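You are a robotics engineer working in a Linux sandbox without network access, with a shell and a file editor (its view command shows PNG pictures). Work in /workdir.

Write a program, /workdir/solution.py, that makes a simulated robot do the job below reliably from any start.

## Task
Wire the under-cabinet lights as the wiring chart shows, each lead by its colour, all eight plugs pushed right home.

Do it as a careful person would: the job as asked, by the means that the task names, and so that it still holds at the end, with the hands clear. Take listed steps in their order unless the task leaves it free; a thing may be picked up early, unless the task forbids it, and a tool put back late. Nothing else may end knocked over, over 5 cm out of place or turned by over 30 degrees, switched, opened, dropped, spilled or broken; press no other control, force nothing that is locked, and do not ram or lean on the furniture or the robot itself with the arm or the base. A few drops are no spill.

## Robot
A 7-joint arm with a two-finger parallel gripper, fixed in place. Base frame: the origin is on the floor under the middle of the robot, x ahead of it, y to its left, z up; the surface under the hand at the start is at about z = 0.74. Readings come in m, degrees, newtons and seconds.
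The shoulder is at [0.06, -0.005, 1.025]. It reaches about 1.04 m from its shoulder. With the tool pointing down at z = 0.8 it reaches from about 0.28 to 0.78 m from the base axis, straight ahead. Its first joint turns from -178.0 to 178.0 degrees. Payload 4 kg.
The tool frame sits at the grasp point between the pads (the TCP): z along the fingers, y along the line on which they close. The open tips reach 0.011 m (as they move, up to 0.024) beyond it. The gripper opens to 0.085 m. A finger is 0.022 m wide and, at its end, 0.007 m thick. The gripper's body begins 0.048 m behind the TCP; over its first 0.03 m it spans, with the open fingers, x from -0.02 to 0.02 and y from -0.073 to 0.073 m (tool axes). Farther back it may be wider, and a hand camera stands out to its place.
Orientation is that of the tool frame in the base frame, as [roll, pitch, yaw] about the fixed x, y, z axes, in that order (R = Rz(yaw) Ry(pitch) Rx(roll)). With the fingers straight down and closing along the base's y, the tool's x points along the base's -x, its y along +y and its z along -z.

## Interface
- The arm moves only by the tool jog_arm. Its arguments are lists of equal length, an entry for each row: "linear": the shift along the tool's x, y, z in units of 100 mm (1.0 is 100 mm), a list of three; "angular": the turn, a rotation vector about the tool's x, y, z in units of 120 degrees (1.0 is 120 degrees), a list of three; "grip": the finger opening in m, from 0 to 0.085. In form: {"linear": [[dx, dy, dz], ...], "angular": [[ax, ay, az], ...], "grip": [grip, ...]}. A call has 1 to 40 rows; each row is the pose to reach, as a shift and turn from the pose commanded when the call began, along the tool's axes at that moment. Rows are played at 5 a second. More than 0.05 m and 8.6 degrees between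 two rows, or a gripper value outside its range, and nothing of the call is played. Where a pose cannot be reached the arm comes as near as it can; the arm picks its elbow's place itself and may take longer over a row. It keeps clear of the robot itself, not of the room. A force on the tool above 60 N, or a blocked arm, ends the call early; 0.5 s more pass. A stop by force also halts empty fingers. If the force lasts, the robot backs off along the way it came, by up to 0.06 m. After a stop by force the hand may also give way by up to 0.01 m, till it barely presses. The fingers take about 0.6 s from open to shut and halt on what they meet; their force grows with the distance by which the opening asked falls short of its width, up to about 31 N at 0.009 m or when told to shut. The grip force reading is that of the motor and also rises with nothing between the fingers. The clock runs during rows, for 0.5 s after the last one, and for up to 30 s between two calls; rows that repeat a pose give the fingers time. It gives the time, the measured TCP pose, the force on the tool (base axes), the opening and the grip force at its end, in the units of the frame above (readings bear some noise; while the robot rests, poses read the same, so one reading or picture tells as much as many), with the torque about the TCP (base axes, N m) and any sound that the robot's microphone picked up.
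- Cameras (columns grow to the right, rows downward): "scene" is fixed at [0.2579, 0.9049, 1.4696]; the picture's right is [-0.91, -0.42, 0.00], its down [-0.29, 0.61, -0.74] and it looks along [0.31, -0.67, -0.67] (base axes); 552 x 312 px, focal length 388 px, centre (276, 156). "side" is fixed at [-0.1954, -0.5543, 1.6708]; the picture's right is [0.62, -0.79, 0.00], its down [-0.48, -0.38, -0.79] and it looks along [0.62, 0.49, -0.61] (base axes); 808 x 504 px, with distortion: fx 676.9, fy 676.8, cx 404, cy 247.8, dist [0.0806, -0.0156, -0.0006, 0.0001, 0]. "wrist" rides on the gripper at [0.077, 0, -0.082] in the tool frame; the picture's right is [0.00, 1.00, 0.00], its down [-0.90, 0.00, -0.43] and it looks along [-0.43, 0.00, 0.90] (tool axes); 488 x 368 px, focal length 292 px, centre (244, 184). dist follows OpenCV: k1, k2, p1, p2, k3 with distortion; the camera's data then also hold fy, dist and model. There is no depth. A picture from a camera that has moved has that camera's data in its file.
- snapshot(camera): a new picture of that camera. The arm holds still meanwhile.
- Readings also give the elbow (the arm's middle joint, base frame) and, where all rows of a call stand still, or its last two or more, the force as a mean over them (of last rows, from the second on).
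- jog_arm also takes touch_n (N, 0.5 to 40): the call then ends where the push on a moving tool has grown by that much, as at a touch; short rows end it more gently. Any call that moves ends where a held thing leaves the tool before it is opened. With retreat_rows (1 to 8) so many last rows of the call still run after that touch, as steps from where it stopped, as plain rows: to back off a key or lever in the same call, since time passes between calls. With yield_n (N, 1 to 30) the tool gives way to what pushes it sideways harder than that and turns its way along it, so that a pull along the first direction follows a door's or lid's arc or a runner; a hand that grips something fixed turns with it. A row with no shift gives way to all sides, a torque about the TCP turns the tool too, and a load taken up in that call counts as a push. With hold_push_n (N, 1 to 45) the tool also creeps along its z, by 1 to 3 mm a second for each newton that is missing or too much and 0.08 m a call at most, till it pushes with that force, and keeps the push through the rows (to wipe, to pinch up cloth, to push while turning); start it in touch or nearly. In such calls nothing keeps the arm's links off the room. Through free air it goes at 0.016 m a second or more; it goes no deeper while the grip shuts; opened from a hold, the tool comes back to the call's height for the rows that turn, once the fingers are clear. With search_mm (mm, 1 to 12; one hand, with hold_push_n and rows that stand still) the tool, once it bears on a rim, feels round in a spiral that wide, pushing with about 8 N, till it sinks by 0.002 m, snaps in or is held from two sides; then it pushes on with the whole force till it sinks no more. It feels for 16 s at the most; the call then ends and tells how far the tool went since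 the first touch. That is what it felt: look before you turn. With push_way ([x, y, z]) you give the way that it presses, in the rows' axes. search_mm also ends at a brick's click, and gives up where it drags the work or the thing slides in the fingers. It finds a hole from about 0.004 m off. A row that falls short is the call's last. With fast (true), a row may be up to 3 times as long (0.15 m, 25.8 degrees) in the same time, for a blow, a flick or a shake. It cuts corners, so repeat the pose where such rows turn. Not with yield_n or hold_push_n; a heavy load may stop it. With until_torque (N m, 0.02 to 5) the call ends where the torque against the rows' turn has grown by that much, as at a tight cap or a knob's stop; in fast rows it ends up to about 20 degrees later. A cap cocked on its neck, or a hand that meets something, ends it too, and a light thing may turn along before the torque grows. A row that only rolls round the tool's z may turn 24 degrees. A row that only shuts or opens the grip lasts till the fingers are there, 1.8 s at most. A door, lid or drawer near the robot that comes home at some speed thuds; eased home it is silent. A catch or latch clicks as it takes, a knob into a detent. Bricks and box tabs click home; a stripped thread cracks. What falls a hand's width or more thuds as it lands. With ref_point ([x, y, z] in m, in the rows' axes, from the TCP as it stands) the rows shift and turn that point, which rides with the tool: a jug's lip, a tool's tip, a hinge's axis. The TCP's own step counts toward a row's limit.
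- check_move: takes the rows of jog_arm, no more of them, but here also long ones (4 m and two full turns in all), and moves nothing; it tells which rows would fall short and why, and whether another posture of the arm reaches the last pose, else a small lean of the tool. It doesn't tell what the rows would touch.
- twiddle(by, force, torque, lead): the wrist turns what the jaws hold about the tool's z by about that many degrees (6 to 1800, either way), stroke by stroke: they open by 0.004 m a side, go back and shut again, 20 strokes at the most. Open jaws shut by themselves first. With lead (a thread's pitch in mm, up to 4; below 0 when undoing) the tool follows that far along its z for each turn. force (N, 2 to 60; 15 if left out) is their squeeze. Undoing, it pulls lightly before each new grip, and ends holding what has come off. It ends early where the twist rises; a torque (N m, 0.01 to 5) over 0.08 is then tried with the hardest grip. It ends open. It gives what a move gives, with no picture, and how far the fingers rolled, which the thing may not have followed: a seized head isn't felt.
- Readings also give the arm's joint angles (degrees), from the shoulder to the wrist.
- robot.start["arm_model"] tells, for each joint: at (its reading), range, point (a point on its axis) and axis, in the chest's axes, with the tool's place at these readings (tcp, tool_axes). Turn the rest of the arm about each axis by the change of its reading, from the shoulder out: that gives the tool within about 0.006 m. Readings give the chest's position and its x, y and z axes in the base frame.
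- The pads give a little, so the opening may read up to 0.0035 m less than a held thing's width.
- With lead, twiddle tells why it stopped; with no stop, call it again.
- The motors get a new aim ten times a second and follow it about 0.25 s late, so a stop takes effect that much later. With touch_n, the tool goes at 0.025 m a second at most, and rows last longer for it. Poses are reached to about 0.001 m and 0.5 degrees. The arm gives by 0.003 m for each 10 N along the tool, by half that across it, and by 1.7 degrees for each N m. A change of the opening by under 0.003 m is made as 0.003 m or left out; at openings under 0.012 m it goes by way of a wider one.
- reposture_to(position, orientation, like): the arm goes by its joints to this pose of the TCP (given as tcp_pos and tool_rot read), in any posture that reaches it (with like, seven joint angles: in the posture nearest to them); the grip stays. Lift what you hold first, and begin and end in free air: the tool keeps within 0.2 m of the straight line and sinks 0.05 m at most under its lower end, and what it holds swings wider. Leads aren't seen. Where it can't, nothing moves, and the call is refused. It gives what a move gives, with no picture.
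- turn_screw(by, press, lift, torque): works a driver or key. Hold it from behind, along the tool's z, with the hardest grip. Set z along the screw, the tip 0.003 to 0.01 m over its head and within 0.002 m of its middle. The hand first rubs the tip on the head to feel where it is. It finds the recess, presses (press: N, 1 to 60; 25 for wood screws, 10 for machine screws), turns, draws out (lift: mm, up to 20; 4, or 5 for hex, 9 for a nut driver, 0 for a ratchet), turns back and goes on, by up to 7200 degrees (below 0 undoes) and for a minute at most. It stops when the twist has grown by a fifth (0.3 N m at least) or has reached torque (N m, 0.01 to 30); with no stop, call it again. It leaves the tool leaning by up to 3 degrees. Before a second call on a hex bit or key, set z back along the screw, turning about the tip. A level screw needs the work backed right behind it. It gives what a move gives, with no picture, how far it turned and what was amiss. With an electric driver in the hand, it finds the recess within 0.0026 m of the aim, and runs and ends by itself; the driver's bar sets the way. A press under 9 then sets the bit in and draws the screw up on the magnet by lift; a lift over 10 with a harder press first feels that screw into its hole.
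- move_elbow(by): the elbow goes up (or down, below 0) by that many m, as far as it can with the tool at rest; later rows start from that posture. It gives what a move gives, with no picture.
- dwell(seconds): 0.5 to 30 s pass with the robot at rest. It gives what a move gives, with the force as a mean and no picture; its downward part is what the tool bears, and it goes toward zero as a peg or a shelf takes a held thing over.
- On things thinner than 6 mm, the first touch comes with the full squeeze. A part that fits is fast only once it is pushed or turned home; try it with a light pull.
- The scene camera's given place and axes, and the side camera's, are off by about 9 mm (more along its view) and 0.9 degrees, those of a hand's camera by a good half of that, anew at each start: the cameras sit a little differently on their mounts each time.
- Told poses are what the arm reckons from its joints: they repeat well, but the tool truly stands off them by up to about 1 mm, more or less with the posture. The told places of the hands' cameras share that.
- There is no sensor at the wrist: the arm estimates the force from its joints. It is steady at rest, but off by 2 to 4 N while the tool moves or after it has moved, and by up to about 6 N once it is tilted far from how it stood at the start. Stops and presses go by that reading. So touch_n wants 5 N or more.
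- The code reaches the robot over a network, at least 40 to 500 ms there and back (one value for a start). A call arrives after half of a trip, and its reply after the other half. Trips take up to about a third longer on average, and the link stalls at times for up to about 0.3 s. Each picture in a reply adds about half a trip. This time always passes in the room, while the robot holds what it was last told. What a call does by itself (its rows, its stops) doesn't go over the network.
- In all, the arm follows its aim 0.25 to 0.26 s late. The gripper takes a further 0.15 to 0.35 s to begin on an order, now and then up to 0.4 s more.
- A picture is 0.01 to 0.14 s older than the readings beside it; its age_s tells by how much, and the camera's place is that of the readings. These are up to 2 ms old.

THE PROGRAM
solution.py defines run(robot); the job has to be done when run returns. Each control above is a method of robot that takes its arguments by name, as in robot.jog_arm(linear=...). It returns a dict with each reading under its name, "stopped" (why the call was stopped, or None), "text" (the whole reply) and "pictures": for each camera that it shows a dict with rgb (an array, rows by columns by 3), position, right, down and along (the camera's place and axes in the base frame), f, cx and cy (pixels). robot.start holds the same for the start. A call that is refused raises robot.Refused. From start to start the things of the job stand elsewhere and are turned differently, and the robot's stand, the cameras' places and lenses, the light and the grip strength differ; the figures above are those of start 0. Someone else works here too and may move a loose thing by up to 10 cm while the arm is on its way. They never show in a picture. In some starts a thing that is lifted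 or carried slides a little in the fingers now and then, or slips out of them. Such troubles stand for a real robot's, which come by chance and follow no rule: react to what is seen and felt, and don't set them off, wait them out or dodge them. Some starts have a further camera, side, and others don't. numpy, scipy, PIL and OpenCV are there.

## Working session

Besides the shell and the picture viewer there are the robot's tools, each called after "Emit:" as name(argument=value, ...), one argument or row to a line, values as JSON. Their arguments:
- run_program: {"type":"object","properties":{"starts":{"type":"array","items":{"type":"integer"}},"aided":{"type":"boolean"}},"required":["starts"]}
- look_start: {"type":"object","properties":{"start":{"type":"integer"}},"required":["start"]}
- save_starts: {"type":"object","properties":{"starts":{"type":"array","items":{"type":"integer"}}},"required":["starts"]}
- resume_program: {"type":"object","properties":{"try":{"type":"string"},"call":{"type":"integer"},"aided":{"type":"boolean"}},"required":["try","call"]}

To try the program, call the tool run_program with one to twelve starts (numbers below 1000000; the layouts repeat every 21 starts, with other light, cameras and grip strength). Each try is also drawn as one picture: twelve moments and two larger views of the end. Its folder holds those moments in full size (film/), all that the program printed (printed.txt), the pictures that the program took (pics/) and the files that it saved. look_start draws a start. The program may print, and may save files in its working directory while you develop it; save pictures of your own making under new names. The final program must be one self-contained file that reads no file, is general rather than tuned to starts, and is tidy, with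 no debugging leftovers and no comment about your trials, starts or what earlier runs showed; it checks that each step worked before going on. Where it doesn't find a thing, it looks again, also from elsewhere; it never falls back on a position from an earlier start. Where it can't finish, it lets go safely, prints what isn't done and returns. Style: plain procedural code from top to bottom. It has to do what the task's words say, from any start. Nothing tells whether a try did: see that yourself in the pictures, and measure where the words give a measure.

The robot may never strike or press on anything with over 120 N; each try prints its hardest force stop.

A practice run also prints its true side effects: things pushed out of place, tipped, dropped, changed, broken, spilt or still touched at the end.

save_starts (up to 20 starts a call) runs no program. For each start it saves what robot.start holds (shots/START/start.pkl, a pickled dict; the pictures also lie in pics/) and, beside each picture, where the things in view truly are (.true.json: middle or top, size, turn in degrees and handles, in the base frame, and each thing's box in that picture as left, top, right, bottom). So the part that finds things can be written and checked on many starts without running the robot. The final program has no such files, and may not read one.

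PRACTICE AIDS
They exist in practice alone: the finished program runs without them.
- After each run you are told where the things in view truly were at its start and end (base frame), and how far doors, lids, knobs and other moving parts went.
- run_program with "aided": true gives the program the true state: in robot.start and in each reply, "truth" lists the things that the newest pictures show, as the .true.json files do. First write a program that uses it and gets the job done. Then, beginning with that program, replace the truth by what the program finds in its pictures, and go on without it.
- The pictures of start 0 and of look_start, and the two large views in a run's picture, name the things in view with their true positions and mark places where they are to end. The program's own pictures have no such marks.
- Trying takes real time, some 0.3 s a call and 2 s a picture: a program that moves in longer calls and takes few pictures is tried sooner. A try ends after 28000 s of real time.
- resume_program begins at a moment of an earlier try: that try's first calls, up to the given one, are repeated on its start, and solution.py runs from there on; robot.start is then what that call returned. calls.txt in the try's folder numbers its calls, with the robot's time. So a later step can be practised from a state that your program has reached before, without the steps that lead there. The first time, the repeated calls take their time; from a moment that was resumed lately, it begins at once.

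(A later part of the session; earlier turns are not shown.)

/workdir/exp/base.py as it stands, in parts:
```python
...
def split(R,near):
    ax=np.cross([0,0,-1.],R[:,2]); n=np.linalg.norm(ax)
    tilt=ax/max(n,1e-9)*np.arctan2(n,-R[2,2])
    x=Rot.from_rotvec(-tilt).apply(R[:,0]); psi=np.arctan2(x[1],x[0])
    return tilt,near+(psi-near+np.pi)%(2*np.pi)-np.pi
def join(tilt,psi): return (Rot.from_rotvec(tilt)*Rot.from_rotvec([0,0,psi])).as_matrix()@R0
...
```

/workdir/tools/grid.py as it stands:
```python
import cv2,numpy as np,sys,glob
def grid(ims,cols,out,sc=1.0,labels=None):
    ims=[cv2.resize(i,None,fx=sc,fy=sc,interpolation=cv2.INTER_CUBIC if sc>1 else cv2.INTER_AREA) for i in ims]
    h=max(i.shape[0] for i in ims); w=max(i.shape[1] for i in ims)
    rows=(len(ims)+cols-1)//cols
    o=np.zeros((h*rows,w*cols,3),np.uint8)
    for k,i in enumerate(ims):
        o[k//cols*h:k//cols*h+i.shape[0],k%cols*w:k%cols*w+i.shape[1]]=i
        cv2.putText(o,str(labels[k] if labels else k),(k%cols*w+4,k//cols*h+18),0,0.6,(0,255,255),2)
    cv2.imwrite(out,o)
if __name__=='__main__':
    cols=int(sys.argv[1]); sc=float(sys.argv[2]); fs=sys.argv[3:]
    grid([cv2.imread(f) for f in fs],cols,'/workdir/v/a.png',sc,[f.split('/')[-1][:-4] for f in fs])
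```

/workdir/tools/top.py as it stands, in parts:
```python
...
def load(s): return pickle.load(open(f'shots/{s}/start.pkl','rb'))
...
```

```bash
cd /workdir
mkdir -p src && cat > src/a_head.py <<'E'
"""Plugs the four leads of the under-cabinet lights into the rail, as the wiring chart shows."""
from types import SimpleNamespace

import cv2
import numpy as np
from scipy import ndimage, sparse
from scipy.optimize import least_squares
from scipy.sparse.csgraph import dijkstra
from scipy.spatial.transform import Rotation

X, Y, Z = np.eye(3)

# The wiring chart, and the sockets as they follow each other from the rail's left end, with their rough places.
WIRING = {"black": ("OUT", "IN"), "red": ("A", "RANGE"), "blue": ("B", "SINK"), "white": ("C", "COFFEE")}
SOCKETS = {"SINK": 0.356, "OUT": 0.225, "IN": 0.078, "A": 0.026, "B": -0.026, "C": -0.078,
           "RANGE": -0.226, "COFFEE": -0.356}

# Sizes of the parts (m). Depths count from the sockets' face, heights from the floor.
TABLE, BOARD_TOP, SOCKET_Z, BOX_TOP = 0.740, 0.756, 0.776, 0.806
BOARD_FRONT, BOX_BACK, SCREW_DEPTH, BOARD_BACK, BOARD_HALF = -0.007, 0.045, 0.0545, 0.062, 0.42
SCREWS = (0.40, 0.13, -0.13, -0.40)
PLUG_HALF, PLUG_RADIUS, PIN = 0.014, 0.0075, 0.010

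# The arm and the hand (m).
SHOULDER = np.array([0.06, 0.0, 1.025])
WRIST_TO_TCP, WRIST_NEAR, WRIST_FAR = 0.3095, 0.26, 0.718
CAMERA = np.array([0.077, 0.0, -0.082])
TIP, PAD_HALF, OPEN = 0.0237, 0.011, 0.085

E
cat > src/c_camera.py <<'E'

# ---------------------------------------------------------------- pictures

def camera_pose(view, mount):
    """Place and axes of the wrist camera, with the error of its mount put right."""
    return view.place + view.axes @ mount[:3], view.axes @ Rotation.from_rotvec(mount[3:]).as_matrix()


def project(view, mount, points):
    place, axes = camera_pose(view, mount)
    local = (points - place) @ axes
    return local[..., :2] / np.maximum(local[..., 2:], 1e-3) * view.f + view.centre


def finger_outline(opening, side):
    """Corners of one finger with its links, in the tool frame."""
    tip = TIP if opening < 0.05 else 0.012
    cuts = ((0.0, 0.011, 0.0075), (0.012, 0.011, 0.0075), (0.03, 0.014, 0.014), (0.047, 0.02, 0.032))
    corners = [(x, side * (opening / 2 + y), tip - up) for up, half, thick in cuts for x in (-half, half) for y in (0, thick)]
    return np.array(corners + [(x, side * y, -0.064) for x in (-0.02, 0.02) for y in (0.02, 0.07)])


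def make_view(picture, reading):
    """A picture with its colours scaled so that the wooden top has the same colour in any light."""
    left, _, right = np.linalg.svd(np.array([picture[k] for k in ("right", "down", "along")], float).T)
    view = SimpleNamespace(place=np.array(picture["position"], float), axes=left @ right, f=picture["f"],
                           centre=np.array([picture["cx"], picture["cy"]]) - 0.5)
    view.tcp, view.rot = pose_of(reading)
    rgb = np.asarray(picture["rgb"], np.float32) + 2
    hand = np.zeros(rgb.shape[:2], np.uint8)
    for side in (-1, 1):
        corners = project(view, np.zeros(6), view.tcp + finger_outline(reading["opening"], side) @ view.rot.T)
        cv2.fillConvexPoly(hand, cv2.convexHull(corners.astype(np.int32)), 1)
    view.clear = np.pad(cv2.dilate(hand, np.ones((31, 31), np.uint8))[2:-2, 2:-2] == 0, 2).astype(np.uint8)
    red, green, blue = np.moveaxis(cv2.GaussianBlur(rgb, (0, 0), 1.5), -1, 0)
    wood = (red > 1.02 * green) & (red < 1.6 * green) & (blue < 0.82 * green) & (green > 45)
    view.rgb = rgb * (np.array([1.23, 1.0, 0.70]) / (np.median(rgb[wood], axis=0) if wood.any() else 150)).astype(np.float32)
    return view


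def sample(view, mount, points):
    """The colours that a view shows at a grid of points, and where it shows them at all."""
    pixels = project(view, mount, points).astype(np.float32)
    return (cv2.remap(view.rgb, pixels, None, cv2.INTER_LINEAR),
            cv2.remap(view.clear, pixels, None, cv2.INTER_NEAREST) > 0)


def plane(origin, first, second, counts, step):
    """A grid of points, whose rows follow the first axis and whose columns the second."""
    return origin + step * (np.arange(counts[0])[:, None, None] * first + np.arange(counts[1])[None, :, None] * second)


def mosaic(views, mount, points):
    """The map of a level grid of points, each from the view that looks down on it most steeply."""
    colours, steepest = np.zeros(points.shape, np.float32), np.zeros(points.shape[:2])
    for view in views:
        rgb, seen = sample(view, mount, points)
        ray = view.place - points
        steepness = seen * ray[..., 2] / np.linalg.norm(ray, axis=-1)
        better = steepness > steepest
        colours[better], steepest[better] = rgb[better], steepness[better]
    return colours, steepest > 0


# ---------------------------------------------------------------- the rail

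def find_board(views, mount):
    """Rough x of the sockets' face and y of the middle, from the rail's green board; None if it isn't in view."""
    points = plane(np.array([0.3, -0.6, BOARD_TOP]), X, Y, (500, 1500), 0.001)
    colours, _ = mosaic(views, mount, points)
    red, green, blue = np.moveaxis(cv2.GaussianBlur(colours, (0, 0), 1.5), -1, 0)
    board = (green > 1.15 * red) & (blue < 1.15 * green) & (green < 0.6)
    board = ndimage.binary_opening(board, np.ones((5, 12)))
    row = np.argmax(ndimage.uniform_filter1d(board.sum(1).astype(float), 8))
    board[:max(row - 70, 0)] = board[row + 25:] = False
    columns = np.flatnonzero(board.any(0))
    if len(columns) < 300 or abs((columns[-1] - columns[0]) * 0.001 - 2 * BOARD_HALF) > 0.04:
        return None
    back = np.median(len(board) - 1 - board[::-1, columns].argmax(0))
    return 0.3 + 0.001 * back - BOARD_BACK, -0.6 + 0.0005 * (columns[0] + columns[-1])


def find_mark(view, mount, guess, kind, spread):
    """The pixel of a socket's hole, a ringed hole or a screw's head near a guessed point, or None."""
    step, half = 0.0004, 13
    count = int(spread / step)
    first = X if kind == "screw" else Z
    corner = guess - (count + half) * step * (first + Y)
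    rgb, seen = sample(view, mount, plane(corner, first, Y, (2 * (count + half) + 1,) * 2, step))
    if seen.mean() < 0.9:
        return None
    radius = step * np.hypot(*np.mgrid[-half:half + 1, -half:half + 1])
    pattern = {"hole": radius > 0.0035, "ring": abs(radius - 0.0037) < 0.0005, "screw": radius < 0.0035}[kind]
    match = cv2.matchTemplate(rgb.mean(-1), cv2.GaussianBlur(pattern.astype(np.float32), (0, 0), 1.3), cv2.TM_CCOEFF_NORMED)
    _, best, _, (column, row) = cv2.minMaxLoc(match)
    if best < (0.55 if kind == "ring" else 0.75):
        return None
    return project(view, mount, guess + step * ((row - count) * first + (column - count) * Y))


def measure_rail(views, face, middle):
    """Fits the sockets' places and the error of the camera's mount to the holes and screws in the views.

    Returns the mount, the sockets' places and how many views agree on each."""
    kinds = ["ring" if name == "OUT" else "hole" for name in SOCKETS] + ["screw"] * len(SCREWS)
    heights = np.array([SOCKET_Z] * len(SOCKETS) + [BOARD_TOP] * len(SCREWS))
    depths = np.array([0.0] * len(SOCKETS) + [SCREW_DEPTH] * len(SCREWS))
    nominal = np.array([*SOCKETS.values(), *SCREWS])

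    def marks(unknown):
        return np.c_[unknown[6] + depths + unknown[8] * nominal, unknown[7] + nominal + unknown[9:], heights]

    def misses(unknown):
        points = marks(unknown)
        return np.array([project(views[v], unknown[:6], points[m]) - pixel for v, m, pixel in sightings]).reshape(-1, 2)

    def residual(unknown):
        return np.r_[misses(unknown).ravel(), unknown[:3] / 0.01, unknown[3:6] / 0.015, unknown[8] / 0.02, unknown[9:] / 0.01]

    unknown = np.r_[np.zeros(6), face, middle, 0.0, np.zeros(len(kinds))]
    for spread in (0.017, 0.007, 0.004):
        sightings = []
        for v, view in enumerate(views):
            for m, point in enumerate(marks(unknown)):
                ray = (view.place - point) / np.linalg.norm(view.place - point)
                facing = ray[2] > 0.7 if kinds[m] == "screw" else ray[0] < -0.35 and abs(ray[1]) < 0.55
                pixel = find_mark(view, unknown[:6], point, kinds[m], spread) if facing else None
                if pixel is not None:
                    sightings.append((v, m, pixel))
        unknown = least_squares(residual, unknown, loss="soft_l1", x_scale=0.001).x
        unknown = least_squares(residual, unknown, loss="cauchy", x_scale=0.001).x
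    agreeing = [m for (_, m, _), miss in zip(sightings, misses(unknown)) if np.linalg.norm(miss) < 2.5]
    return unknown[:6], dict(zip(SOCKETS, marks(unknown))), np.bincount(agreeing, minlength=len(kinds))[:len(SOCKETS)]

E
cat > tools/lib.py <<'E'
import sys,pickle,glob,json; sys.path.insert(0,'tools')
from grid import grid
for f in sorted(glob.glob('src/[a-y]_*.py')): exec(compile(open(f).read(),f,'exec'))
np.set_printoptions(linewidth=200,precision=2,suppress=True)
if 'pose_of' not in globals():
    def pose_of(r): return np.array(r['tcp_pos'],float), Rotation.from_euler('xyz', r['tool_rot'], degrees=True).as_matrix()
SURV=(0,1,3,7,8,10,13,15,17,18,20)
def survey_views(s): return [make_view(r['pictures']['wrist'],t) for t,r in pickle.load(open(f'runs/008_start{s}/log.pkl','rb'))]
def bgr(c): return np.clip(c[...,::-1]*140,0,255).astype(np.uint8).copy()
E
cat > tools/t1.py <<'E'
exec(open('tools/lib.py').read())
import time
M={}
for s in SURV:
    V=survey_views(s); t=time.time(); b=find_board(V[:3],np.zeros(6))
    if b is None: print(s,None); continue
    m,S,n=measure_rail(V[:12],*b); P=np.array(list(S.values())); M[s]=(m,S)
    print(s,np.round(b,3).tolist(),m[:3]*1000,np.degrees(m[3:]),'face',np.round(P[[0,7],0],4).tolist(),'yc',P[2:6,1].mean().round(4),np.round((P[:,1]-P[2:6,1].mean())*1000,1),n,round(time.time()-t,1))
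pickle.dump(M,open('exp/M.pkl','wb'))
E
python tools/t1.py
```

```text
0 [0.52, 0.183] [ -0.66  -0.28 -10.39] [-0.68 -0.96  0.39] face [0.5189, 0.5184] yc 0.1991 [ 355.3  225.4   78.3   26.1  -26.   -78.3 -225.1 -354.9] [2 2 2 3 2 1 1 1] 0.5
1 None
3 None
7 None
8 None
10 None
13 None
15 [0.516, 0.134] [-3.84 -0.57  9.56] [-0.21  0.02 -0.22] face [0.5194, 0.5185] yc 0.1489 [ 355.4  225.    77.9   26.   -26.   -77.9 -224.8 -354.5] [2 2 2 2 1 2 1 1] 0.4
17 None
18 [0.522, 0.234] [ -3.87   5.62 -14.97] [ 0.16  0.05 -0.08] face [0.5189, 0.5195] yc 0.2499 [ 354.7  224.8   78.    25.9  -26.   -78.  -224.9 -355.3] [1 2 2 3 3 2 2 1] 0.4
20 [0.516, 0.143] [-7.09 -1.52  4.11] [-0.19  0.03  0.34] face [0.5189, 0.5177] yc 0.1494 [ 354.7  225.1   78.1   26.1  -26.4  -77.8 -224.6 -354.3] [2 2 3 2 1 2 1 1] 0.4
```

```bash
cd /workdir && cat > tools/t.py <<'E'
exec(open('tools/lib.py').read())
ims=[]
for s in (0,1,3,8,13,17):
    V=survey_views(s)
    points = plane(np.array([0.42, -0.35, BOARD_TOP]), X, Y, (250, 1150), 0.001)
    colours, _ = mosaic(V[:3], np.zeros(6), points)
    red, green, blue = np.moveaxis(cv2.GaussianBlur(colours, (0, 0), 1.5), -1, 0)
    board = (green > 1.15 * red) & (blue < 1.15 * green) & (green < 0.6)
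    o=bgr(colours); o[board]=(255,0,255); ims.append(o[::-1,::-1].copy())
grid(ims,2,'v/a.png',0.8)
E
python tools/t.py
```

```text
(no output)
```

View /workdir/v/a.png

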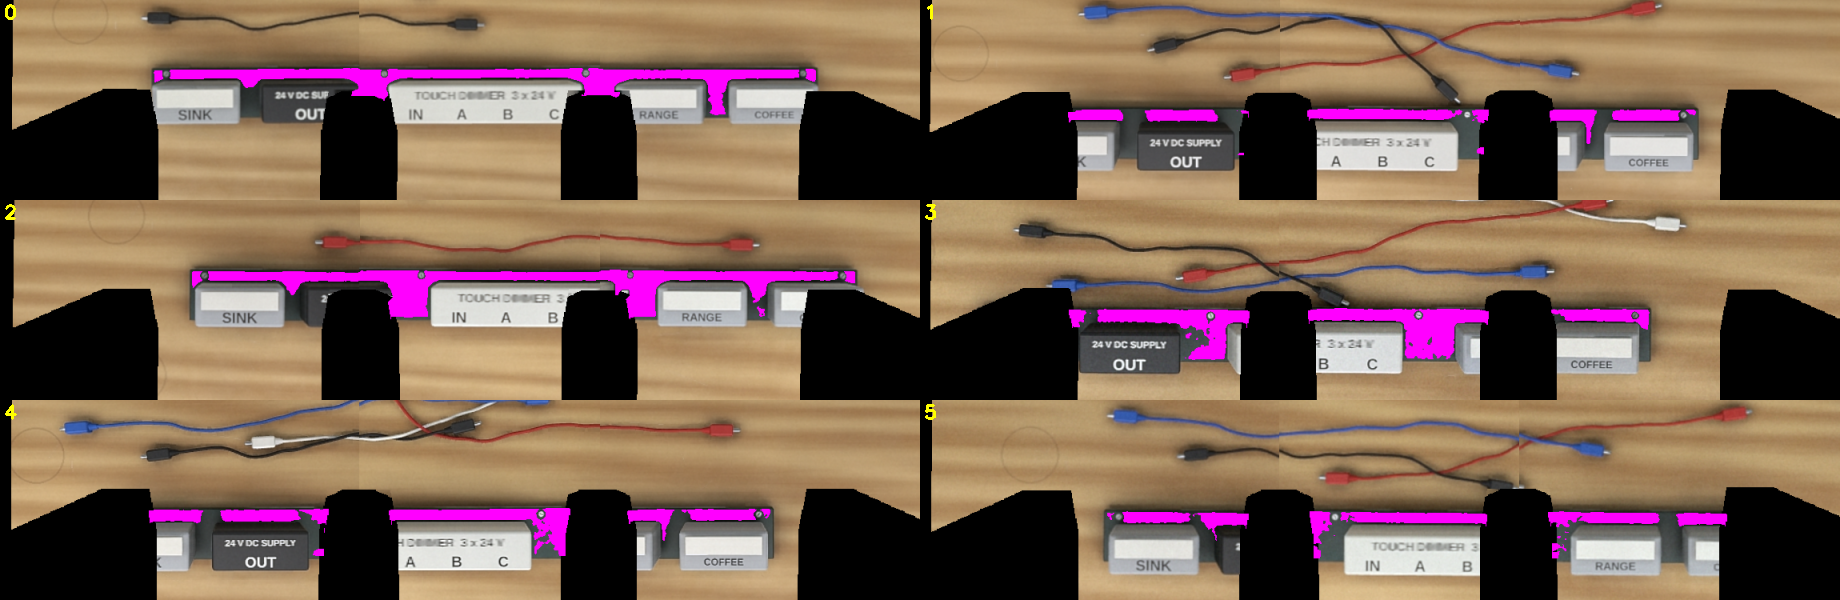

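```bash
cd /workdir && python - <<'E'
s=open('src/c_camera.py').read()
a=s.index('def find_board'); b=s.index('def find_mark')
s=s[:a]+'''def find_board(views, mount):
    """Rough x of the sockets' face and y of the middle, from the rail's dark board; None if it isn't in view."""
    step = 0.002
    points = plane(np.array([0.3, -0.7, BOARD_TOP]), X, Y, (250, 850), step)
    colours, seen = mosaic(views, mount, points)
    red, green, blue = np.moveaxis(cv2.GaussianBlur(colours, (0, 0), 0.7), -1, 0)
    wood = (seen & (red > 1.08 * green) & (blue < 0.85 * green)).astype(np.float32)
    dark = (seen & (green > 1.03 * red) & (green < 0.5)).astype(np.float32)
    length = int(2 * BOARD_HALF / step)
    inside, ledge = np.zeros((2, 36, length + 40), np.float32)
    inside[:28, 20:-20] = ledge[22:28, 20:-20] = 1
    fit = cv2.matchTemplate(wood, 1 - 2 * inside, cv2.TM_CCORR) + 2 * cv2.matchTemplate(dark, ledge, cv2.TM_CCORR)
    _, _, _, (column, row) = cv2.minMaxLoc(fit)
    if dark[row + 22:row + 28, column + 20:column + 20 + length].mean() < 0.4:
        return None
    back, middle, _ = points[row + 28, column + 20 + length // 2]
    return back - BOARD_BACK, middle


'''+s[b:]
open('src/c_camera.py','w').write(s)
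E
python tools/t1.py
```

```text
0 [0.522, 0.192] [ -0.35  -0.25 -10.41] [-0.68 -1.01  0.41] face [0.5189, 0.5183] yc 0.1991 [ 355.1  225.5   78.2   26.   -26.2  -78.1 -224.8 -354.6] [2 2 2 3 2 1 1 1] 0.3
1 [0.474, 0.252] [ 0.93 -2.29 -4.99] [-0.61 -1.17 -0.25] face [0.4692, 0.4695] yc 0.2501 [ 354.9  225.2   77.6   25.5  -25.9  -77.2 -225.2 -355.5] [1 2 2 3 3 1 1 1] 0.6
3 [0.52, 0.142] [-6.64  0.97 -4.7 ] [ 0.08  0.07 -0.23] face [0.5198, 0.5198] yc 0.1498 [ 355.1  225.1   78.    26.   -26.   -78.  -225.4 -354.9] [2 2 3 2 1 2 1 1] 0.3
7 [0.472, 0.3] [-2.57  3.51 -7.19] [0.56 0.18 0.47] face [0.4684, 0.4687] yc 0.2997 [ 354.6  225.    78.    25.9  -25.9  -78.1 -224.7 -354.6] [1 2 2 2 3 3 2 1] 0.3
8 [0.474, 0.308] [4.42 2.87 6.1 ] [ 0.04  0.23 -0.41] face [0.4697, 0.4699] yc 0.3001 [ 354.6  225.    78.    26.   -26.   -78.  -225.2 -355.4] [1 2 2 2 3 3 2 1] 0.3
10 [0.476, 0.254] [ -4.41   2.89 -10.36] [ 0.03 -0.1   0.05] face [0.4699, 0.469] yc 0.2493 [ 355.4  225.3   78.2   26.   -26.   -78.2 -224.8 -354.6] [1 2 2 3 3 1 2 1] 0.3
13 [0.474, 0.256] [ 2.47 -2.01 -6.83] [-0.39 -0.23  0.22] face [0.47, 0.4701] yc 0.2506 [ 354.9  225.    78.1   26.   -26.1  -78.  -225.6 -356. ] [1 2 2 3 3 2 2 1] 0.4
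15 [0.52, 0.146] [-4.37 -0.81  9.55] [-0.25  0.07 -0.24] face [0.5193, 0.5184] yc 0.1487 [ 355.3  225.    78.    25.9  -26.   -77.9 -225.1 -354.4] [2 2 2 2 1 2 1 1] 0.3
17 [0.47, 0.148] [-0.32 -2.51 -1.59] [-0.16  0.28 -0.38] face [0.4698, 0.4687] yc 0.1489 [ 355.4  225.1   78.    25.9  -26.   -77.9 -224.2 -354.6] [2 2 3 2 1 2 1 1] 0.3
18 [0.524, 0.252] [ -3.67   5.43 -14.93] [ 0.13  0.   -0.08] face [0.5189, 0.5196] yc 0.25 [ 354.9  224.9   78.    26.1  -25.9  -78.1 -225.1 -355.1] [1 2 2 3 3 2 2 1] 0.3
20 [0.518, 0.144] [-7.19 -1.56  4.19] [-0.2   0.06  0.35] face [0.5189, 0.5177] yc 0.1495 [ 354.7  225.1   78.1   26.1  -26.3  -77.9 -224.7 -354.2] [2 2 3 2 1 2 1 1] 0.3
```

```bash
cd /workdir && sed -i 's/"SINK": 0.356/"SINK": 0.355/; s/"RANGE": -0.226, "COFFEE": -0.356/"RANGE": -0.225, "COFFEE": -0.355/' src/a_head.py && sed -i 's/unknown\[8\] \/ 0.02, unknown\[9:\] \/ 0.01\]/unknown[8] \/ 0.01, unknown[9:] \/ 0.001]/' src/c_camera.py && python tools/t1.py | cut -c1-110
cat > src/d_leads.py <<'E'

# ---------------------------------------------------------------- the leads

def ramp(values, low, high):
    return np.clip((values - low) / (high - low), 0, 1)


def colour_scores(colours, seen):
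    """For each lead, how much every point of a map looks like its colour (0 to 1)."""
    red, green, blue = np.moveaxis(np.log(np.maximum(colours, 0.02)), -1, 0)
    reddish = ramp(red - green, 0.42, 0.68)
    bluish = ramp(blue - red, 0.2, 0.55)
    grey = ramp(blue - red, -0.42, -0.2) * (1 - bluish)
    scores = {"red": reddish, "blue": bluish, "white": grey * ramp(green, -0.2, 0.05),
              "black": ramp(-green, 0.4, 0.7) * ramp(blue - red, -0.62, -0.42) * (1 - reddish) * (1 - bluish)}
    return {colour: (score * seen).astype(np.float32) for colour, score in scores.items()}


def heading(angle):
    return np.array([np.cos(angle), np.sin(angle), 0.0])


def plug_pattern(angle, step):
    """Weights that match a plug whose pin points along the angle; the body's full match is 1."""
    half = int(0.036 / step)
    x, y = step * np.mgrid[-half:half + 1, -half:half + 1]
    along, across = x * np.cos(angle) + y * np.sin(angle), abs(y * np.cos(angle) - x * np.sin(angle))

    def patch(rear, front, inner, outer):
        inside = (np.clip(np.minimum(along - rear, front - along) / step + 0.5, 0, 1)
                  * np.clip(np.minimum(across - inner, outer - across) / step + 0.5, 0, 1))
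        return inside / inside.sum()

    pattern = (patch(-0.014, 0.014, -1, 0.008) + 0.2 * patch(-0.028, -0.014, -1, 0.003)
               - 0.6 * patch(-0.014, 0.014, 0.008, 0.014) - 0.25 * patch(0.014, 0.022, 0.0035, 0.009)
               - 0.15 * patch(-0.022, -0.014, 0.0055, 0.009) - 0.2 * patch(0.025, 0.034, -1, 0.004))
    return pattern.astype(np.float32)


def best_plugs(score, points, step, angles, count):
    """The best matches of a plug in a colour's map, as plugs with place, angle and fit."""
    fits = np.array([cv2.filter2D(score, -1, plug_pattern(angle, step), borderType=cv2.BORDER_CONSTANT) for angle in angles])
    best, plugs = fits.max(0), []
    for _ in range(count):
        cell = np.unravel_index(best.argmax(), best.shape)
        if best[cell] < 0.62:
            break
        plugs.append(SimpleNamespace(place=points[cell].copy(), angle=angles[fits[:, cell[0], cell[1]].argmax()], fit=best[cell]))
        best[np.linalg.norm(points - points[cell], axis=-1) < 0.02] = 0
    return plugs


def trace_cord(scores, colour, start, end):
    """The cells of a map along the cheapest way between two cells, which is over the lead's own colour."""
    covered = np.max(list(scores.values()), axis=0)
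    cost = 1 + (1 - scores[colour]) * (3 + 12 * (1 - covered))
    index = np.arange(cost.size).reshape(cost.shape)
    pairs = ((index[:-1], index[1:], 1), (index[:, :-1], index[:, 1:], 1),
             (index[:-1, :-1], index[1:, 1:], 1.4), (index[:-1, 1:], index[1:, :-1], 1.4))
    first, second = (np.concatenate([pair[k].ravel() for pair in pairs]) for k in (0, 1))
    length = np.concatenate([np.full(pair[0].size, pair[2]) for pair in pairs])
    graph = sparse.csr_matrix((length * (cost.flat[first] + cost.flat[second]), (first, second)), shape=(cost.size,) * 2)
    _, previous = dijkstra(graph, directed=False, indices=index[end], return_predecessors=True)
    way = [index[start]]
    while way[-1] != index[end]:
        way.append(previous[way[-1]])
    return np.unravel_index(way, cost.shape)

E
cat > tools/t2.py <<'E'
exec(open('tools/lib.py').read())
import time
M=pickle.load(open('exp/M.pkl','rb'))
def truth(s):
    th={}
    for c in ['scene','side','wrist']:
        for t in json.load(open(f'shots/{s%21}/pics/000_{c}.true.json'))['things']:
            if 'plug' in t['name']: th[(t['name'].split()[0],tuple(t['centre']))]=t
    return sorted(th)
ims=[]
COL={'red':(0,0,255),'blue':(255,100,0),'white':(255,255,255),'black':(0,255,0)}
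for s in SURV:
    V=survey_views(s); m,S=M[s]; face=S['A'][0]; step=0.0015; t=time.time()
    points = plane(np.array([face+0.064, -0.35, TABLE+0.006]), X, Y, (190, 760), step)
    colours, seen = mosaic(V[:3], m, points); sc=colour_scores(colours,seen)
    o=bgr(colours); o2=np.zeros_like(o); out=[]
    for c in sc:
        o2=np.maximum(o2,(sc[c][...,None]*COL[c]).astype(np.uint8))
        P=best_plugs(sc[c],points,step,np.radians(np.arange(0,360,10)),3)
        for p in P:
            d=[p.place-np.array(q) for n,q in truth(s) if n==c]; d=min(d,key=np.linalg.norm)
            out.append(f'{c[:3]} {p.fit:.2f} {d[0]*1000:.0f},{d[1]*1000:.0f}')
            cell=((p.place-points[0,0])[:2]/step).round().astype(int); p.cell=tuple(cell)
            cv2.line(o,cell[::-1],(cell+heading(p.angle)[:2]*25).astype(int)[::-1],(0,255,255),1)
        if len(P)>=2:
            w=trace_cord(sc,c,P[0].cell,P[1].cell); o[w]=(255,0,255)
            out.append('['+' '.join(f'{k[:3]}{(sc[k][w]*(1-sc[c][w])).sum():.0f}' for k in sc if k!=c)+']')
    print(s,' | '.join(out),round(time.time()-t,1))
    ims+=[o[::-1,::-1].copy(),o2[::-1,::-1].copy()]
grid(ims[:12],2,'v/a.png',1.2); grid(ims[12:],2,'v/b.png',1.2)
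E
python tools/t2.py
```

```text
0 [0.522, 0.192] [ -0.8    0.71 -10.04] [-0.49 -0.84  0.39] face [0.5192, 0.5186] yc 0.1995 [ 355.1  225.3   7
1 [0.474, 0.252] [ 0.6  -2.42 -4.89] [-0.63 -1.09 -0.23] face [0.4691, 0.4694] yc 0.25 [ 355.1  225.2   78.   
3 [0.52, 0.142] [-6.8   0.97 -4.51] [ 0.08  0.13 -0.26] face [0.52, 0.5197] yc 0.1498 [ 355.1  225.    78.    
7 [0.472, 0.3] [-2.81  3.71 -7.19] [0.6  0.24 0.47] face [0.4685, 0.4687] yc 0.2997 [ 354.7  225.    78.1   26
8 [0.474, 0.308] [4.22 2.92 6.11] [ 0.05  0.28 -0.4 ] face [0.4697, 0.4699] yc 0.3001 [ 354.8  224.9   78.1   
10 [0.476, 0.254] [ -4.21   2.92 -10.34] [ 0.03 -0.15  0.05] face [0.4699, 0.4691] yc 0.2494 [ 355.1  225.2   
13 [0.474, 0.256] [ 2.85 -2.36 -6.76] [-0.47 -0.33  0.21] face [0.4699, 0.4701] yc 0.2506 [ 354.8  224.9   78.
15 [0.52, 0.146] [-3.87 -0.11  9.53] [-0.11  0.05 -0.25] face [0.5194, 0.5187] yc 0.1492 [ 355.2  225.    78. 
17 [0.47, 0.148] [-0.27 -2.39 -1.49] [-0.14  0.3  -0.38] face [0.4698, 0.4689] yc 0.149 [ 355.2  225.    77.9 
18 [0.524, 0.252] [ -4.     5.25 -14.82] [ 0.1   0.07 -0.09] face [0.5189, 0.5195] yc 0.2499 [ 355.   224.9   
20 [0.518, 0.144] [-6.29 -1.41  4.27] [-0.16 -0.1   0.32] face [0.5189, 0.5178] yc 0.1498 [ 354.8  225.    77.
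0 red 1.07 1,3 | red 1.03 1,-5 | red 0.65 -4,14 | [blu13 whi0 bla2] | blu 1.01 0,-1 | blu 0.96 1,3 | [red0 whi10 bla0] | whi 0.92 2,1 | whi 0.89 49,44 | whi 0.88 -0,-4 | [red0 blu0 bla0] | bla 1.06 0,-1 | bla 1.06 0,4 | bla 0.63 0,-17 | [red0 blu0 whi0] 1.0
1 red 1.08 1,-0 | red 1.07 -1,2 | red 0.64 3,-17 | [blu3 whi0 bla1] | blu 1.07 1,5 | blu 1.07 -2,2 | [red0 whi0 bla2] | whi 1.03 1,2 | whi 0.97 0,-2 | whi 0.80 68,228 | [red0 blu0 bla0] | bla 1.00 2,2 | bla 0.95 -2,-1 | bla 0.64 14,11 | [red0 blu2 whi0] 1.0
3 red 1.11 1,-1 | red 1.05 -0,-0 | red 0.63 1,-21 | [blu0 whi0 bla0] | blu 1.10 1,-1 | whi 0.97 0,3 | whi 0.85 -2,-3 | whi 0.75 -19,132 | [red0 blu2 bla0] | bla 1.03 2,-3 | bla 0.92 3,0 | bla 0.64 6,17 | [red0 blu0 whi6] 0.9
7 red 1.06 -1,-1 | red 1.04 -1,-1 | [blu7 whi0 bla1] | blu 1.05 -2,-3 | blu 1.04 2,4 | blu 0.69 -7,-14 | [red0 whi15 bla4] | whi 1.04 -1,0 | whi 0.90 -1,0 | whi 0.79 22,202 | [red0 blu0 bla0] | bla 1.06 -1,-1 | bla 1.06 -0,1 | bla 0.64 4,19 | [red148 blu0 whi7] 1.0
8 red 1.08 -0,1 | red 1.03 -0,-0 | red 0.64 -0,21 | [blu0 whi0 bla3] | blu 1.05 -1,0 | blu 0.90 -1,2 | blu 0.64 -2,-19 | [red0 whi0 bla3] | whi 1.07 0,-2 | whi 0.98 1,0 | whi 0.82 90,182 | [red3 blu0 bla0] | bla 0.93 -0,4 | bla 0.77 -3,-2 | bla 0.66 1,-16 | [red0 blu0 whi0] 0.9
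10 red 1.05 -0,0 | red 1.04 -2,-1 | [blu0 whi0 bla2] | blu 1.09 -0,-1 | blu 0.99 2,3 | blu 0.63 4,19 | [red0 whi0 bla0] | whi 1.11 -1,3 | whi 1.06 -1,-5 | whi 0.75 189,249 | [red0 blu0 bla0] | bla 1.02 -1,-2 | bla 1.00 2,1 | bla 0.63 -4,-18 | [red0 blu0 whi0] 1.0
13 red 1.11 1,-1 | red 1.03 1,2 | [blu0 whi0 bla2] | blu 1.06 2,-1 | blu 1.05 0,7 | blu 0.66 0,-14 | [red4 whi0 bla0] | whi 1.08 -1,2 | whi 1.02 2,-0 | whi 0.81 103,140 | [red2 blu3 bla9] | bla 0.99 -1,4 | bla 0.89 0,1 | bla 0.65 4,-16 | [red0 blu0 whi10] 1.0
15 red 1.12 0,1 | red 1.03 -1,-8 | red 0.72 -1,14 | [blu0 whi0 bla0] | blu 1.07 2,2 | blu 1.00 2,-1 | [red0 whi0 bla0] | whi 0.90 1,0 | whi 0.87 1,-3 | whi 0.82 49,-46 | [red0 blu0 bla0] | bla 1.00 2,0 | bla 0.95 -0,-4 | bla 0.63 4,16 | [red0 blu0 whi0] 0.9
17 red 1.09 -1,2 | red 1.08 -1,-4 | red 0.67 -5,16 | [blu2 whi0 bla3] | blu 1.06 1,1 | blu 1.06 -2,-1 | [red0 whi0 bla0] | whi 0.94 0,4 | whi 0.92 0,-6 | whi 0.76 57,51 | [red0 blu0 bla0] | bla 1.00 1,-1 | bla 0.89 1,8 | bla 0.63 5,-20 | [red94 blu0 whi0] 0.9
18 red 1.08 0,1 | red 1.05 -0,2 | red 0.67 5,20 | [blu0 whi0 bla0] | blu 1.07 1,4 | blu 1.03 1,-3 | blu 0.63 -2,-17 | [red0 whi0 bla5] | whi 1.07 1,5 | whi 1.02 2,-4 | whi 0.75 174,-175 | [red9 blu0 bla0] | bla 0.97 1,1 | bla 0.76 3,-3 | [red0 blu0 whi0] 1.0
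20 red 1.03 -0,1 | red 1.02 -1,-5 | red 0.63 -3,16 | [blu0 whi0 bla7] | blu 1.08 -1,-1 | blu 1.05 2,1 | [red0 whi0 bla0] | whi 1.04 -3,-4 | whi 1.03 -1,4 | whi 0.94 129,77 | [red0 blu0 bla0] | bla 1.00 -0,0 | bla 0.91 -1,0 | bla 0.65 -0,-21 | [red0 blu0 whi5] 1.0
```

View /workdir/v/a.png

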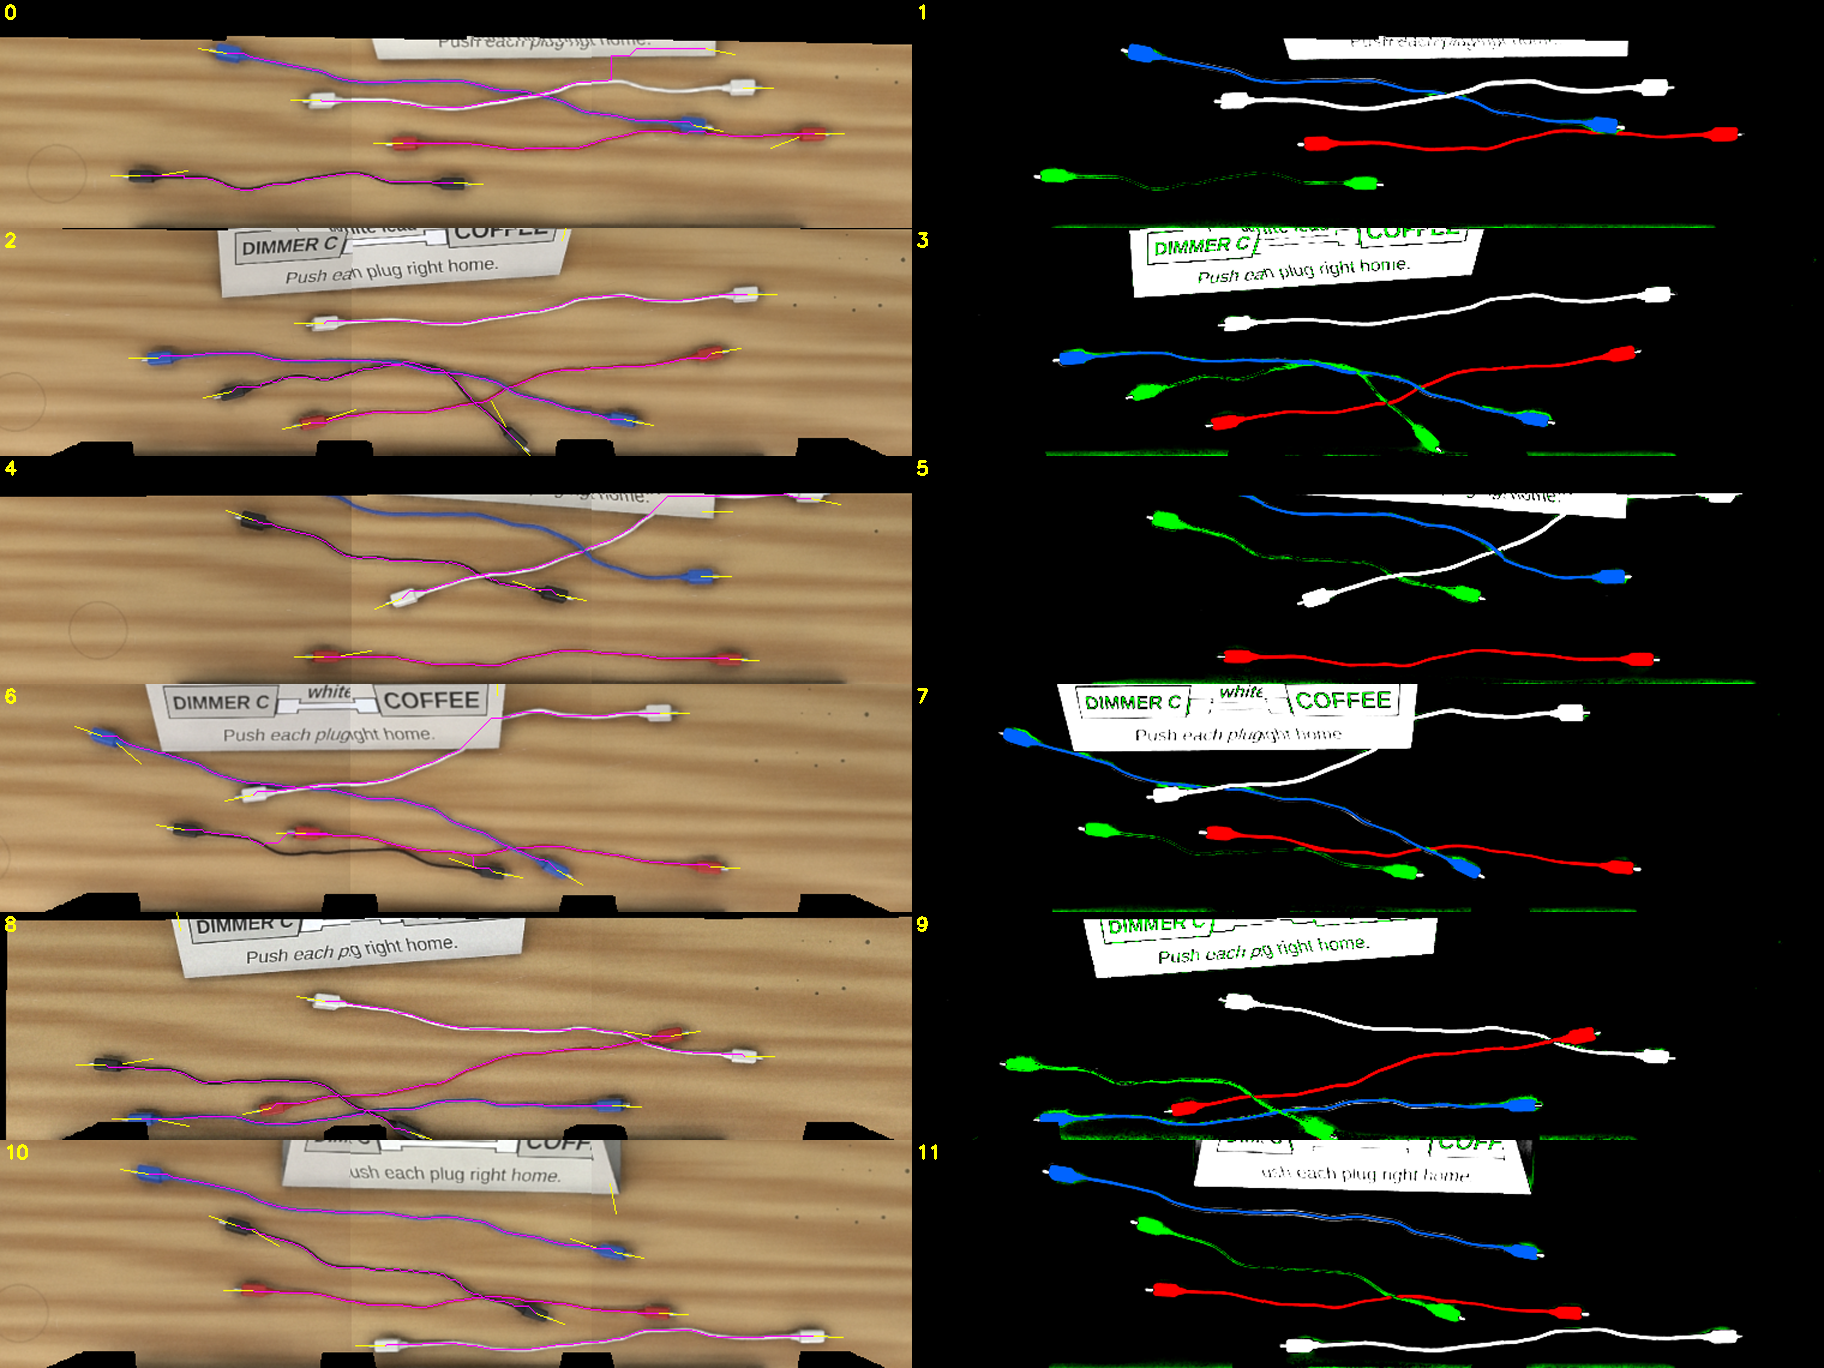

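```bash
cd /workdir && cat > src/a_head.py <<'E'
"""Plugs the four leads of the under-cabinet lights into the rail, as the wiring chart shows."""
from itertools import product
from types import SimpleNamespace

import cv2
import numpy as np
from scipy import ndimage, sparse
from scipy.optimize import least_squares
from scipy.sparse.csgraph import dijkstra
from scipy.spatial.transform import Rotation

X, Y, Z = np.eye(3)

# The wiring chart, and the sockets as they follow each other along the rail, measured from its middle (m).
WIRING = {"black": ("OUT", "IN"), "red": ("A", "RANGE"), "blue": ("B", "SINK"), "white": ("C", "COFFEE")}
SOCKETS = {"SINK": 0.355, "OUT": 0.225, "IN": 0.078, "A": 0.026, "B": -0.026, "C": -0.078,
           "RANGE": -0.225, "COFFEE": -0.355}

# Sizes of the parts (m). Depths count from the sockets' face, heights from the floor.
TABLE, BOARD_TOP, SOCKET_Z, BOX_TOP = 0.740, 0.756, 0.776, 0.806
BOARD_FRONT, BOX_BACK, SCREW_DEPTH, BOARD_BACK = -0.007, 0.045, 0.0545, 0.062
BOARD_HALF, BOXES_HALF, SCREWS = 0.42, 0.405, (0.40, 0.13, -0.13, -0.40)
CHART_DEPTH, CHART_HEIGHT = 0.193, 0.265
PLUG_RADIUS, HOME_DEPTH = 0.0075, 0.0155
LEAD_LENGTH = {"black": 0.385, "red": 0.505, "blue": 0.585, "white": 0.523}

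# The arm and the hand (m).
SHOULDER = np.array([0.06, 0.0, 1.025])
WRIST_TO_TCP, WRIST_NEAR, WRIST_FAR = 0.3095, 0.262, 0.718
CAMERA, CAMERA_PITCH = np.array([0.077, 0.0, -0.082]), np.radians(25)
TIP, PAD_HALF, OPEN = 0.0237, 0.011, 0.085
DOWN = np.diag([1.0, -1.0, -1.0])

# Heights at which a plug lies and is carried over the rail, and from which the hand comes down on it (m).
LYING, CARRIED, HOVER = TABLE + PLUG_RADIUS, 0.86, 0.08
MAP_STEP = 0.002

E
cat > src/b_arm.py <<'E'

# ---------------------------------------------------------------- the arm

def pose_of(reading):
    return np.array(reading["tcp_pos"], float), Rotation.from_euler("xyz", reading["tool_rot"], degrees=True).as_matrix()


def turn(rotation_vector):
    return cv2.Rodrigues(np.asarray(rotation_vector, float))[0]


def heading(angle):
    return np.array([np.cos(angle), np.sin(angle), 0.0])


def angle_of(vector):
    return np.arctan2(vector[1], vector[0])


def wrapped(angle):
    return (angle + np.pi) % (2 * np.pi) - np.pi


def wrist_of(place, axes):
    """Where the wrist stands, seen from the shoulder."""
    return place - WRIST_TO_TCP * axes[:, 2] - SHOULDER


def tilt_and_yaw(axes, near):
    """Splits tool axes into a tilt from the vertical and a yaw, counted in the turn nearest to the given one."""
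    hinge = np.array([axes[1, 2], -axes[0, 2], 0.0])
    size = np.linalg.norm(hinge)
    tilt = hinge / max(size, 1e-9) * np.arctan2(size, -axes[2, 2])
    return tilt, near + wrapped(angle_of(turn(-tilt) @ axes[:, 0]) - near)


def reachable(place, axes):
    """Whether the elbow can bring the wrist there and the last joint stays clear of its stops."""
    wrist = wrist_of(place, axes)
    if not WRIST_NEAR < np.linalg.norm(wrist) < WRIST_FAR:
        return False
    return abs(tilt_and_yaw(axes, angle_of(wrist))[1] - angle_of(wrist)) < np.radians(162)


def note(job, reading):
    job.reading = reading
    job.snapped = job.snapped or "snap" in reading["text"]


def move(job, place=None, axes=None, grip=None, step=0.04, rest=0, **stops):
    """Takes the tool along a straight line to a pose; False if it was stopped or fell short."""
    place = job.place if place is None else place
    grip = job.grip if grip is None else grip
    wound = angle_of(wrist_of(job.place, job.axes)) + np.radians(job.reading["joint angles"][6])
    start = np.r_[(job.place, *tilt_and_yaw(job.axes, wound))]
    end = np.r_[place, start[3:]] if axes is None else np.r_[(place, *tilt_and_yaw(axes, angle_of(wrist_of(place, axes))))]
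    change = end - start
    count = int(np.ceil(max(1, np.linalg.norm(change[:3]) / step, np.linalg.norm(change[3:]) / np.radians(7.5))))
    states = [start + change * min(k / count, 1) for k in range(1, count + rest + 1)]
    poses = [(state[:3], turn(state[3:6]) @ turn(state[6] * Z) @ DOWN) for state in states]
    for first in range(0, len(poses), 24):
        rows = poses[first:first + 24]
        linear = [(job.axes.T @ (p - job.place) / 0.1).tolist() for p, _ in rows]
        angular = [(Rotation.from_matrix(job.axes.T @ a).as_rotvec(degrees=True) / 120).tolist() for _, a in rows]
        note(job, job.robot.jog_arm(linear=linear, angular=angular, grip=[float(grip)] * len(rows), **stops))
        (job.place, job.axes), job.grip = rows[-1], grip
        reached, reached_axes = pose_of(job.reading)
        if job.reading["stopped"] or "short" in job.reading["text"]:
            job.place, job.axes = reached, reached_axes
            return False
    return True


def rise(job, height):
    """Lifts the fingertips straight up to a height, if they are below it."""
    missing = height - (job.place + TIP * job.axes[:, 2])[2]
    if missing > 0.002:
        move(job, job.place + missing * Z, step=0.03)

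E
grep -n -i "short" runs/*/printed.txt | head -5; cat runs/003_start1/calls.txt | head -20; grep -h ">>" runs/*/printed.txt | sed 's/[0-9.-]\+/N/g' | sort | uniq -c | sort -rn | head -20
```

```text
1 2.5 s jog_arm
2 2.6 s snapshot
3 6.0 s jog_arm
4 6.1 s snapshot
5 7.7 s jog_arm
6 7.7 s snapshot
7 9.6 s jog_arm
8 9.7 s snapshot
9 11.3 s jog_arm
10 11.4 s snapshot
11 13.4 s jog_arm
12 13.4 s snapshot
13 16.4 s jog_arm
14 16.5 s snapshot
15 18.1 s jog_arm
16 21.2 s jog_arm
17 21.3 s snapshot
18 22.3 s jog_arm
19 22.4 s snapshot
20 23.4 s jog_arm
     11    >> stopped in row N: the force on the tool changed by as much as was asked; the commanded pose now lies on the row's line, as far along as the tool got
      1    >> heard: snap
```

```bash
cd /workdir && cat > tools/t.py <<'E'
import pickle,glob,re,collections
C=collections.Counter()
for f in glob.glob('runs/*/log.pkl'):
    for t,r in pickle.load(open(f,'rb')):
        for x in (t,r):
            if isinstance(x,dict):
                for l in x['text'].split('\n'): C[re.sub(r'-?[\d.]+','N',l)[:260]]+=1
for k,v in C.most_common(40): print(v,k)
E
python tools/t.py; grep -h -v "^move" runs/00[345]_start1/printed.txt | sed 's/[0-9.-]\+/N/g' | cut -c1-300 | sort | uniq -c | sort -rn | head -30
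```

```text
240 taken
227 clock: N
227 tcp_pos: [N, N, N]
227 tool_rot: [N, N, N]
227 force: [N, N, N]
227 moment: [N, N, N]
227 opening: N
227 grip_force: N
227 joint angles: [N, N, N, N, N, N, N]
227 elbow: [N, N, N]
227 joints allow a turn about the tool's z of: [N, N]
227 chest position: [N, N, N]
227 chest axes: [[N, N, N], [N, N, N], [N, N, N]]
23 mean force: [N, N, N]
11 stopped in row N: the force on the tool changed by as much as was asked; the commanded pose now lies on the row's line, as far along as the tool got
3 the tool went since the first touch: [N, N, N]
3 stopped in row N: it sank and bears again, or is held from two sides; the commanded pose is now the measured one
3 out of reach, approached as far as the arm can: row N (row N: joint N, N at its end (N is at the shoulder); short by N m and N degrees)
     20 N [N, N, N] [N, N, N] N []
     18 J [N, N, N, N, N, N, N]
      5 tool_rot: [N, N, N]
      5 tcp_pos: [N, N, N]
      5 opening: N
      5 moment: [N, N, N]
      5 joint angles: [N, N, N, N, N, N, N]
      5 grip_force: N
      5 force: [N, N, N]
      5 elbow: [N, N, N]
      5 clock: N
      5 chest position: [N, N, N]
      5 chest axes: [[N, N, N], [N, N, N], [N, N, N]]
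      3 joints allow a turn about the tool's z of: [N, N]
      2 stopped in row N: the force on the tool changed by as much as was asked; the commanded pose now lies on the row's line, as far along as the tool got
      2 mean force: [N, N, N]
      1 taken
      1 dict_keys(['stopped', 'text', 'taken', 'pictures'])
      1 ['Refused', 'start']
      1 <class 'list'> [{'name': 'black lead', 'centre': [N, N, N], 'corners': [[N, N, N], [N, N, N], [N, N, N], [N, N, N]], 'top_z': N}, {'name': 'black plug', 'centre': [N, N, N], 'size': [N, N, N], 'yaw': N, 'tilt': N, 'foot_top_z': [N, N]}, {'name': 'black plug', 'centre': [N, N, N], 'size': [N, N, N], 
```

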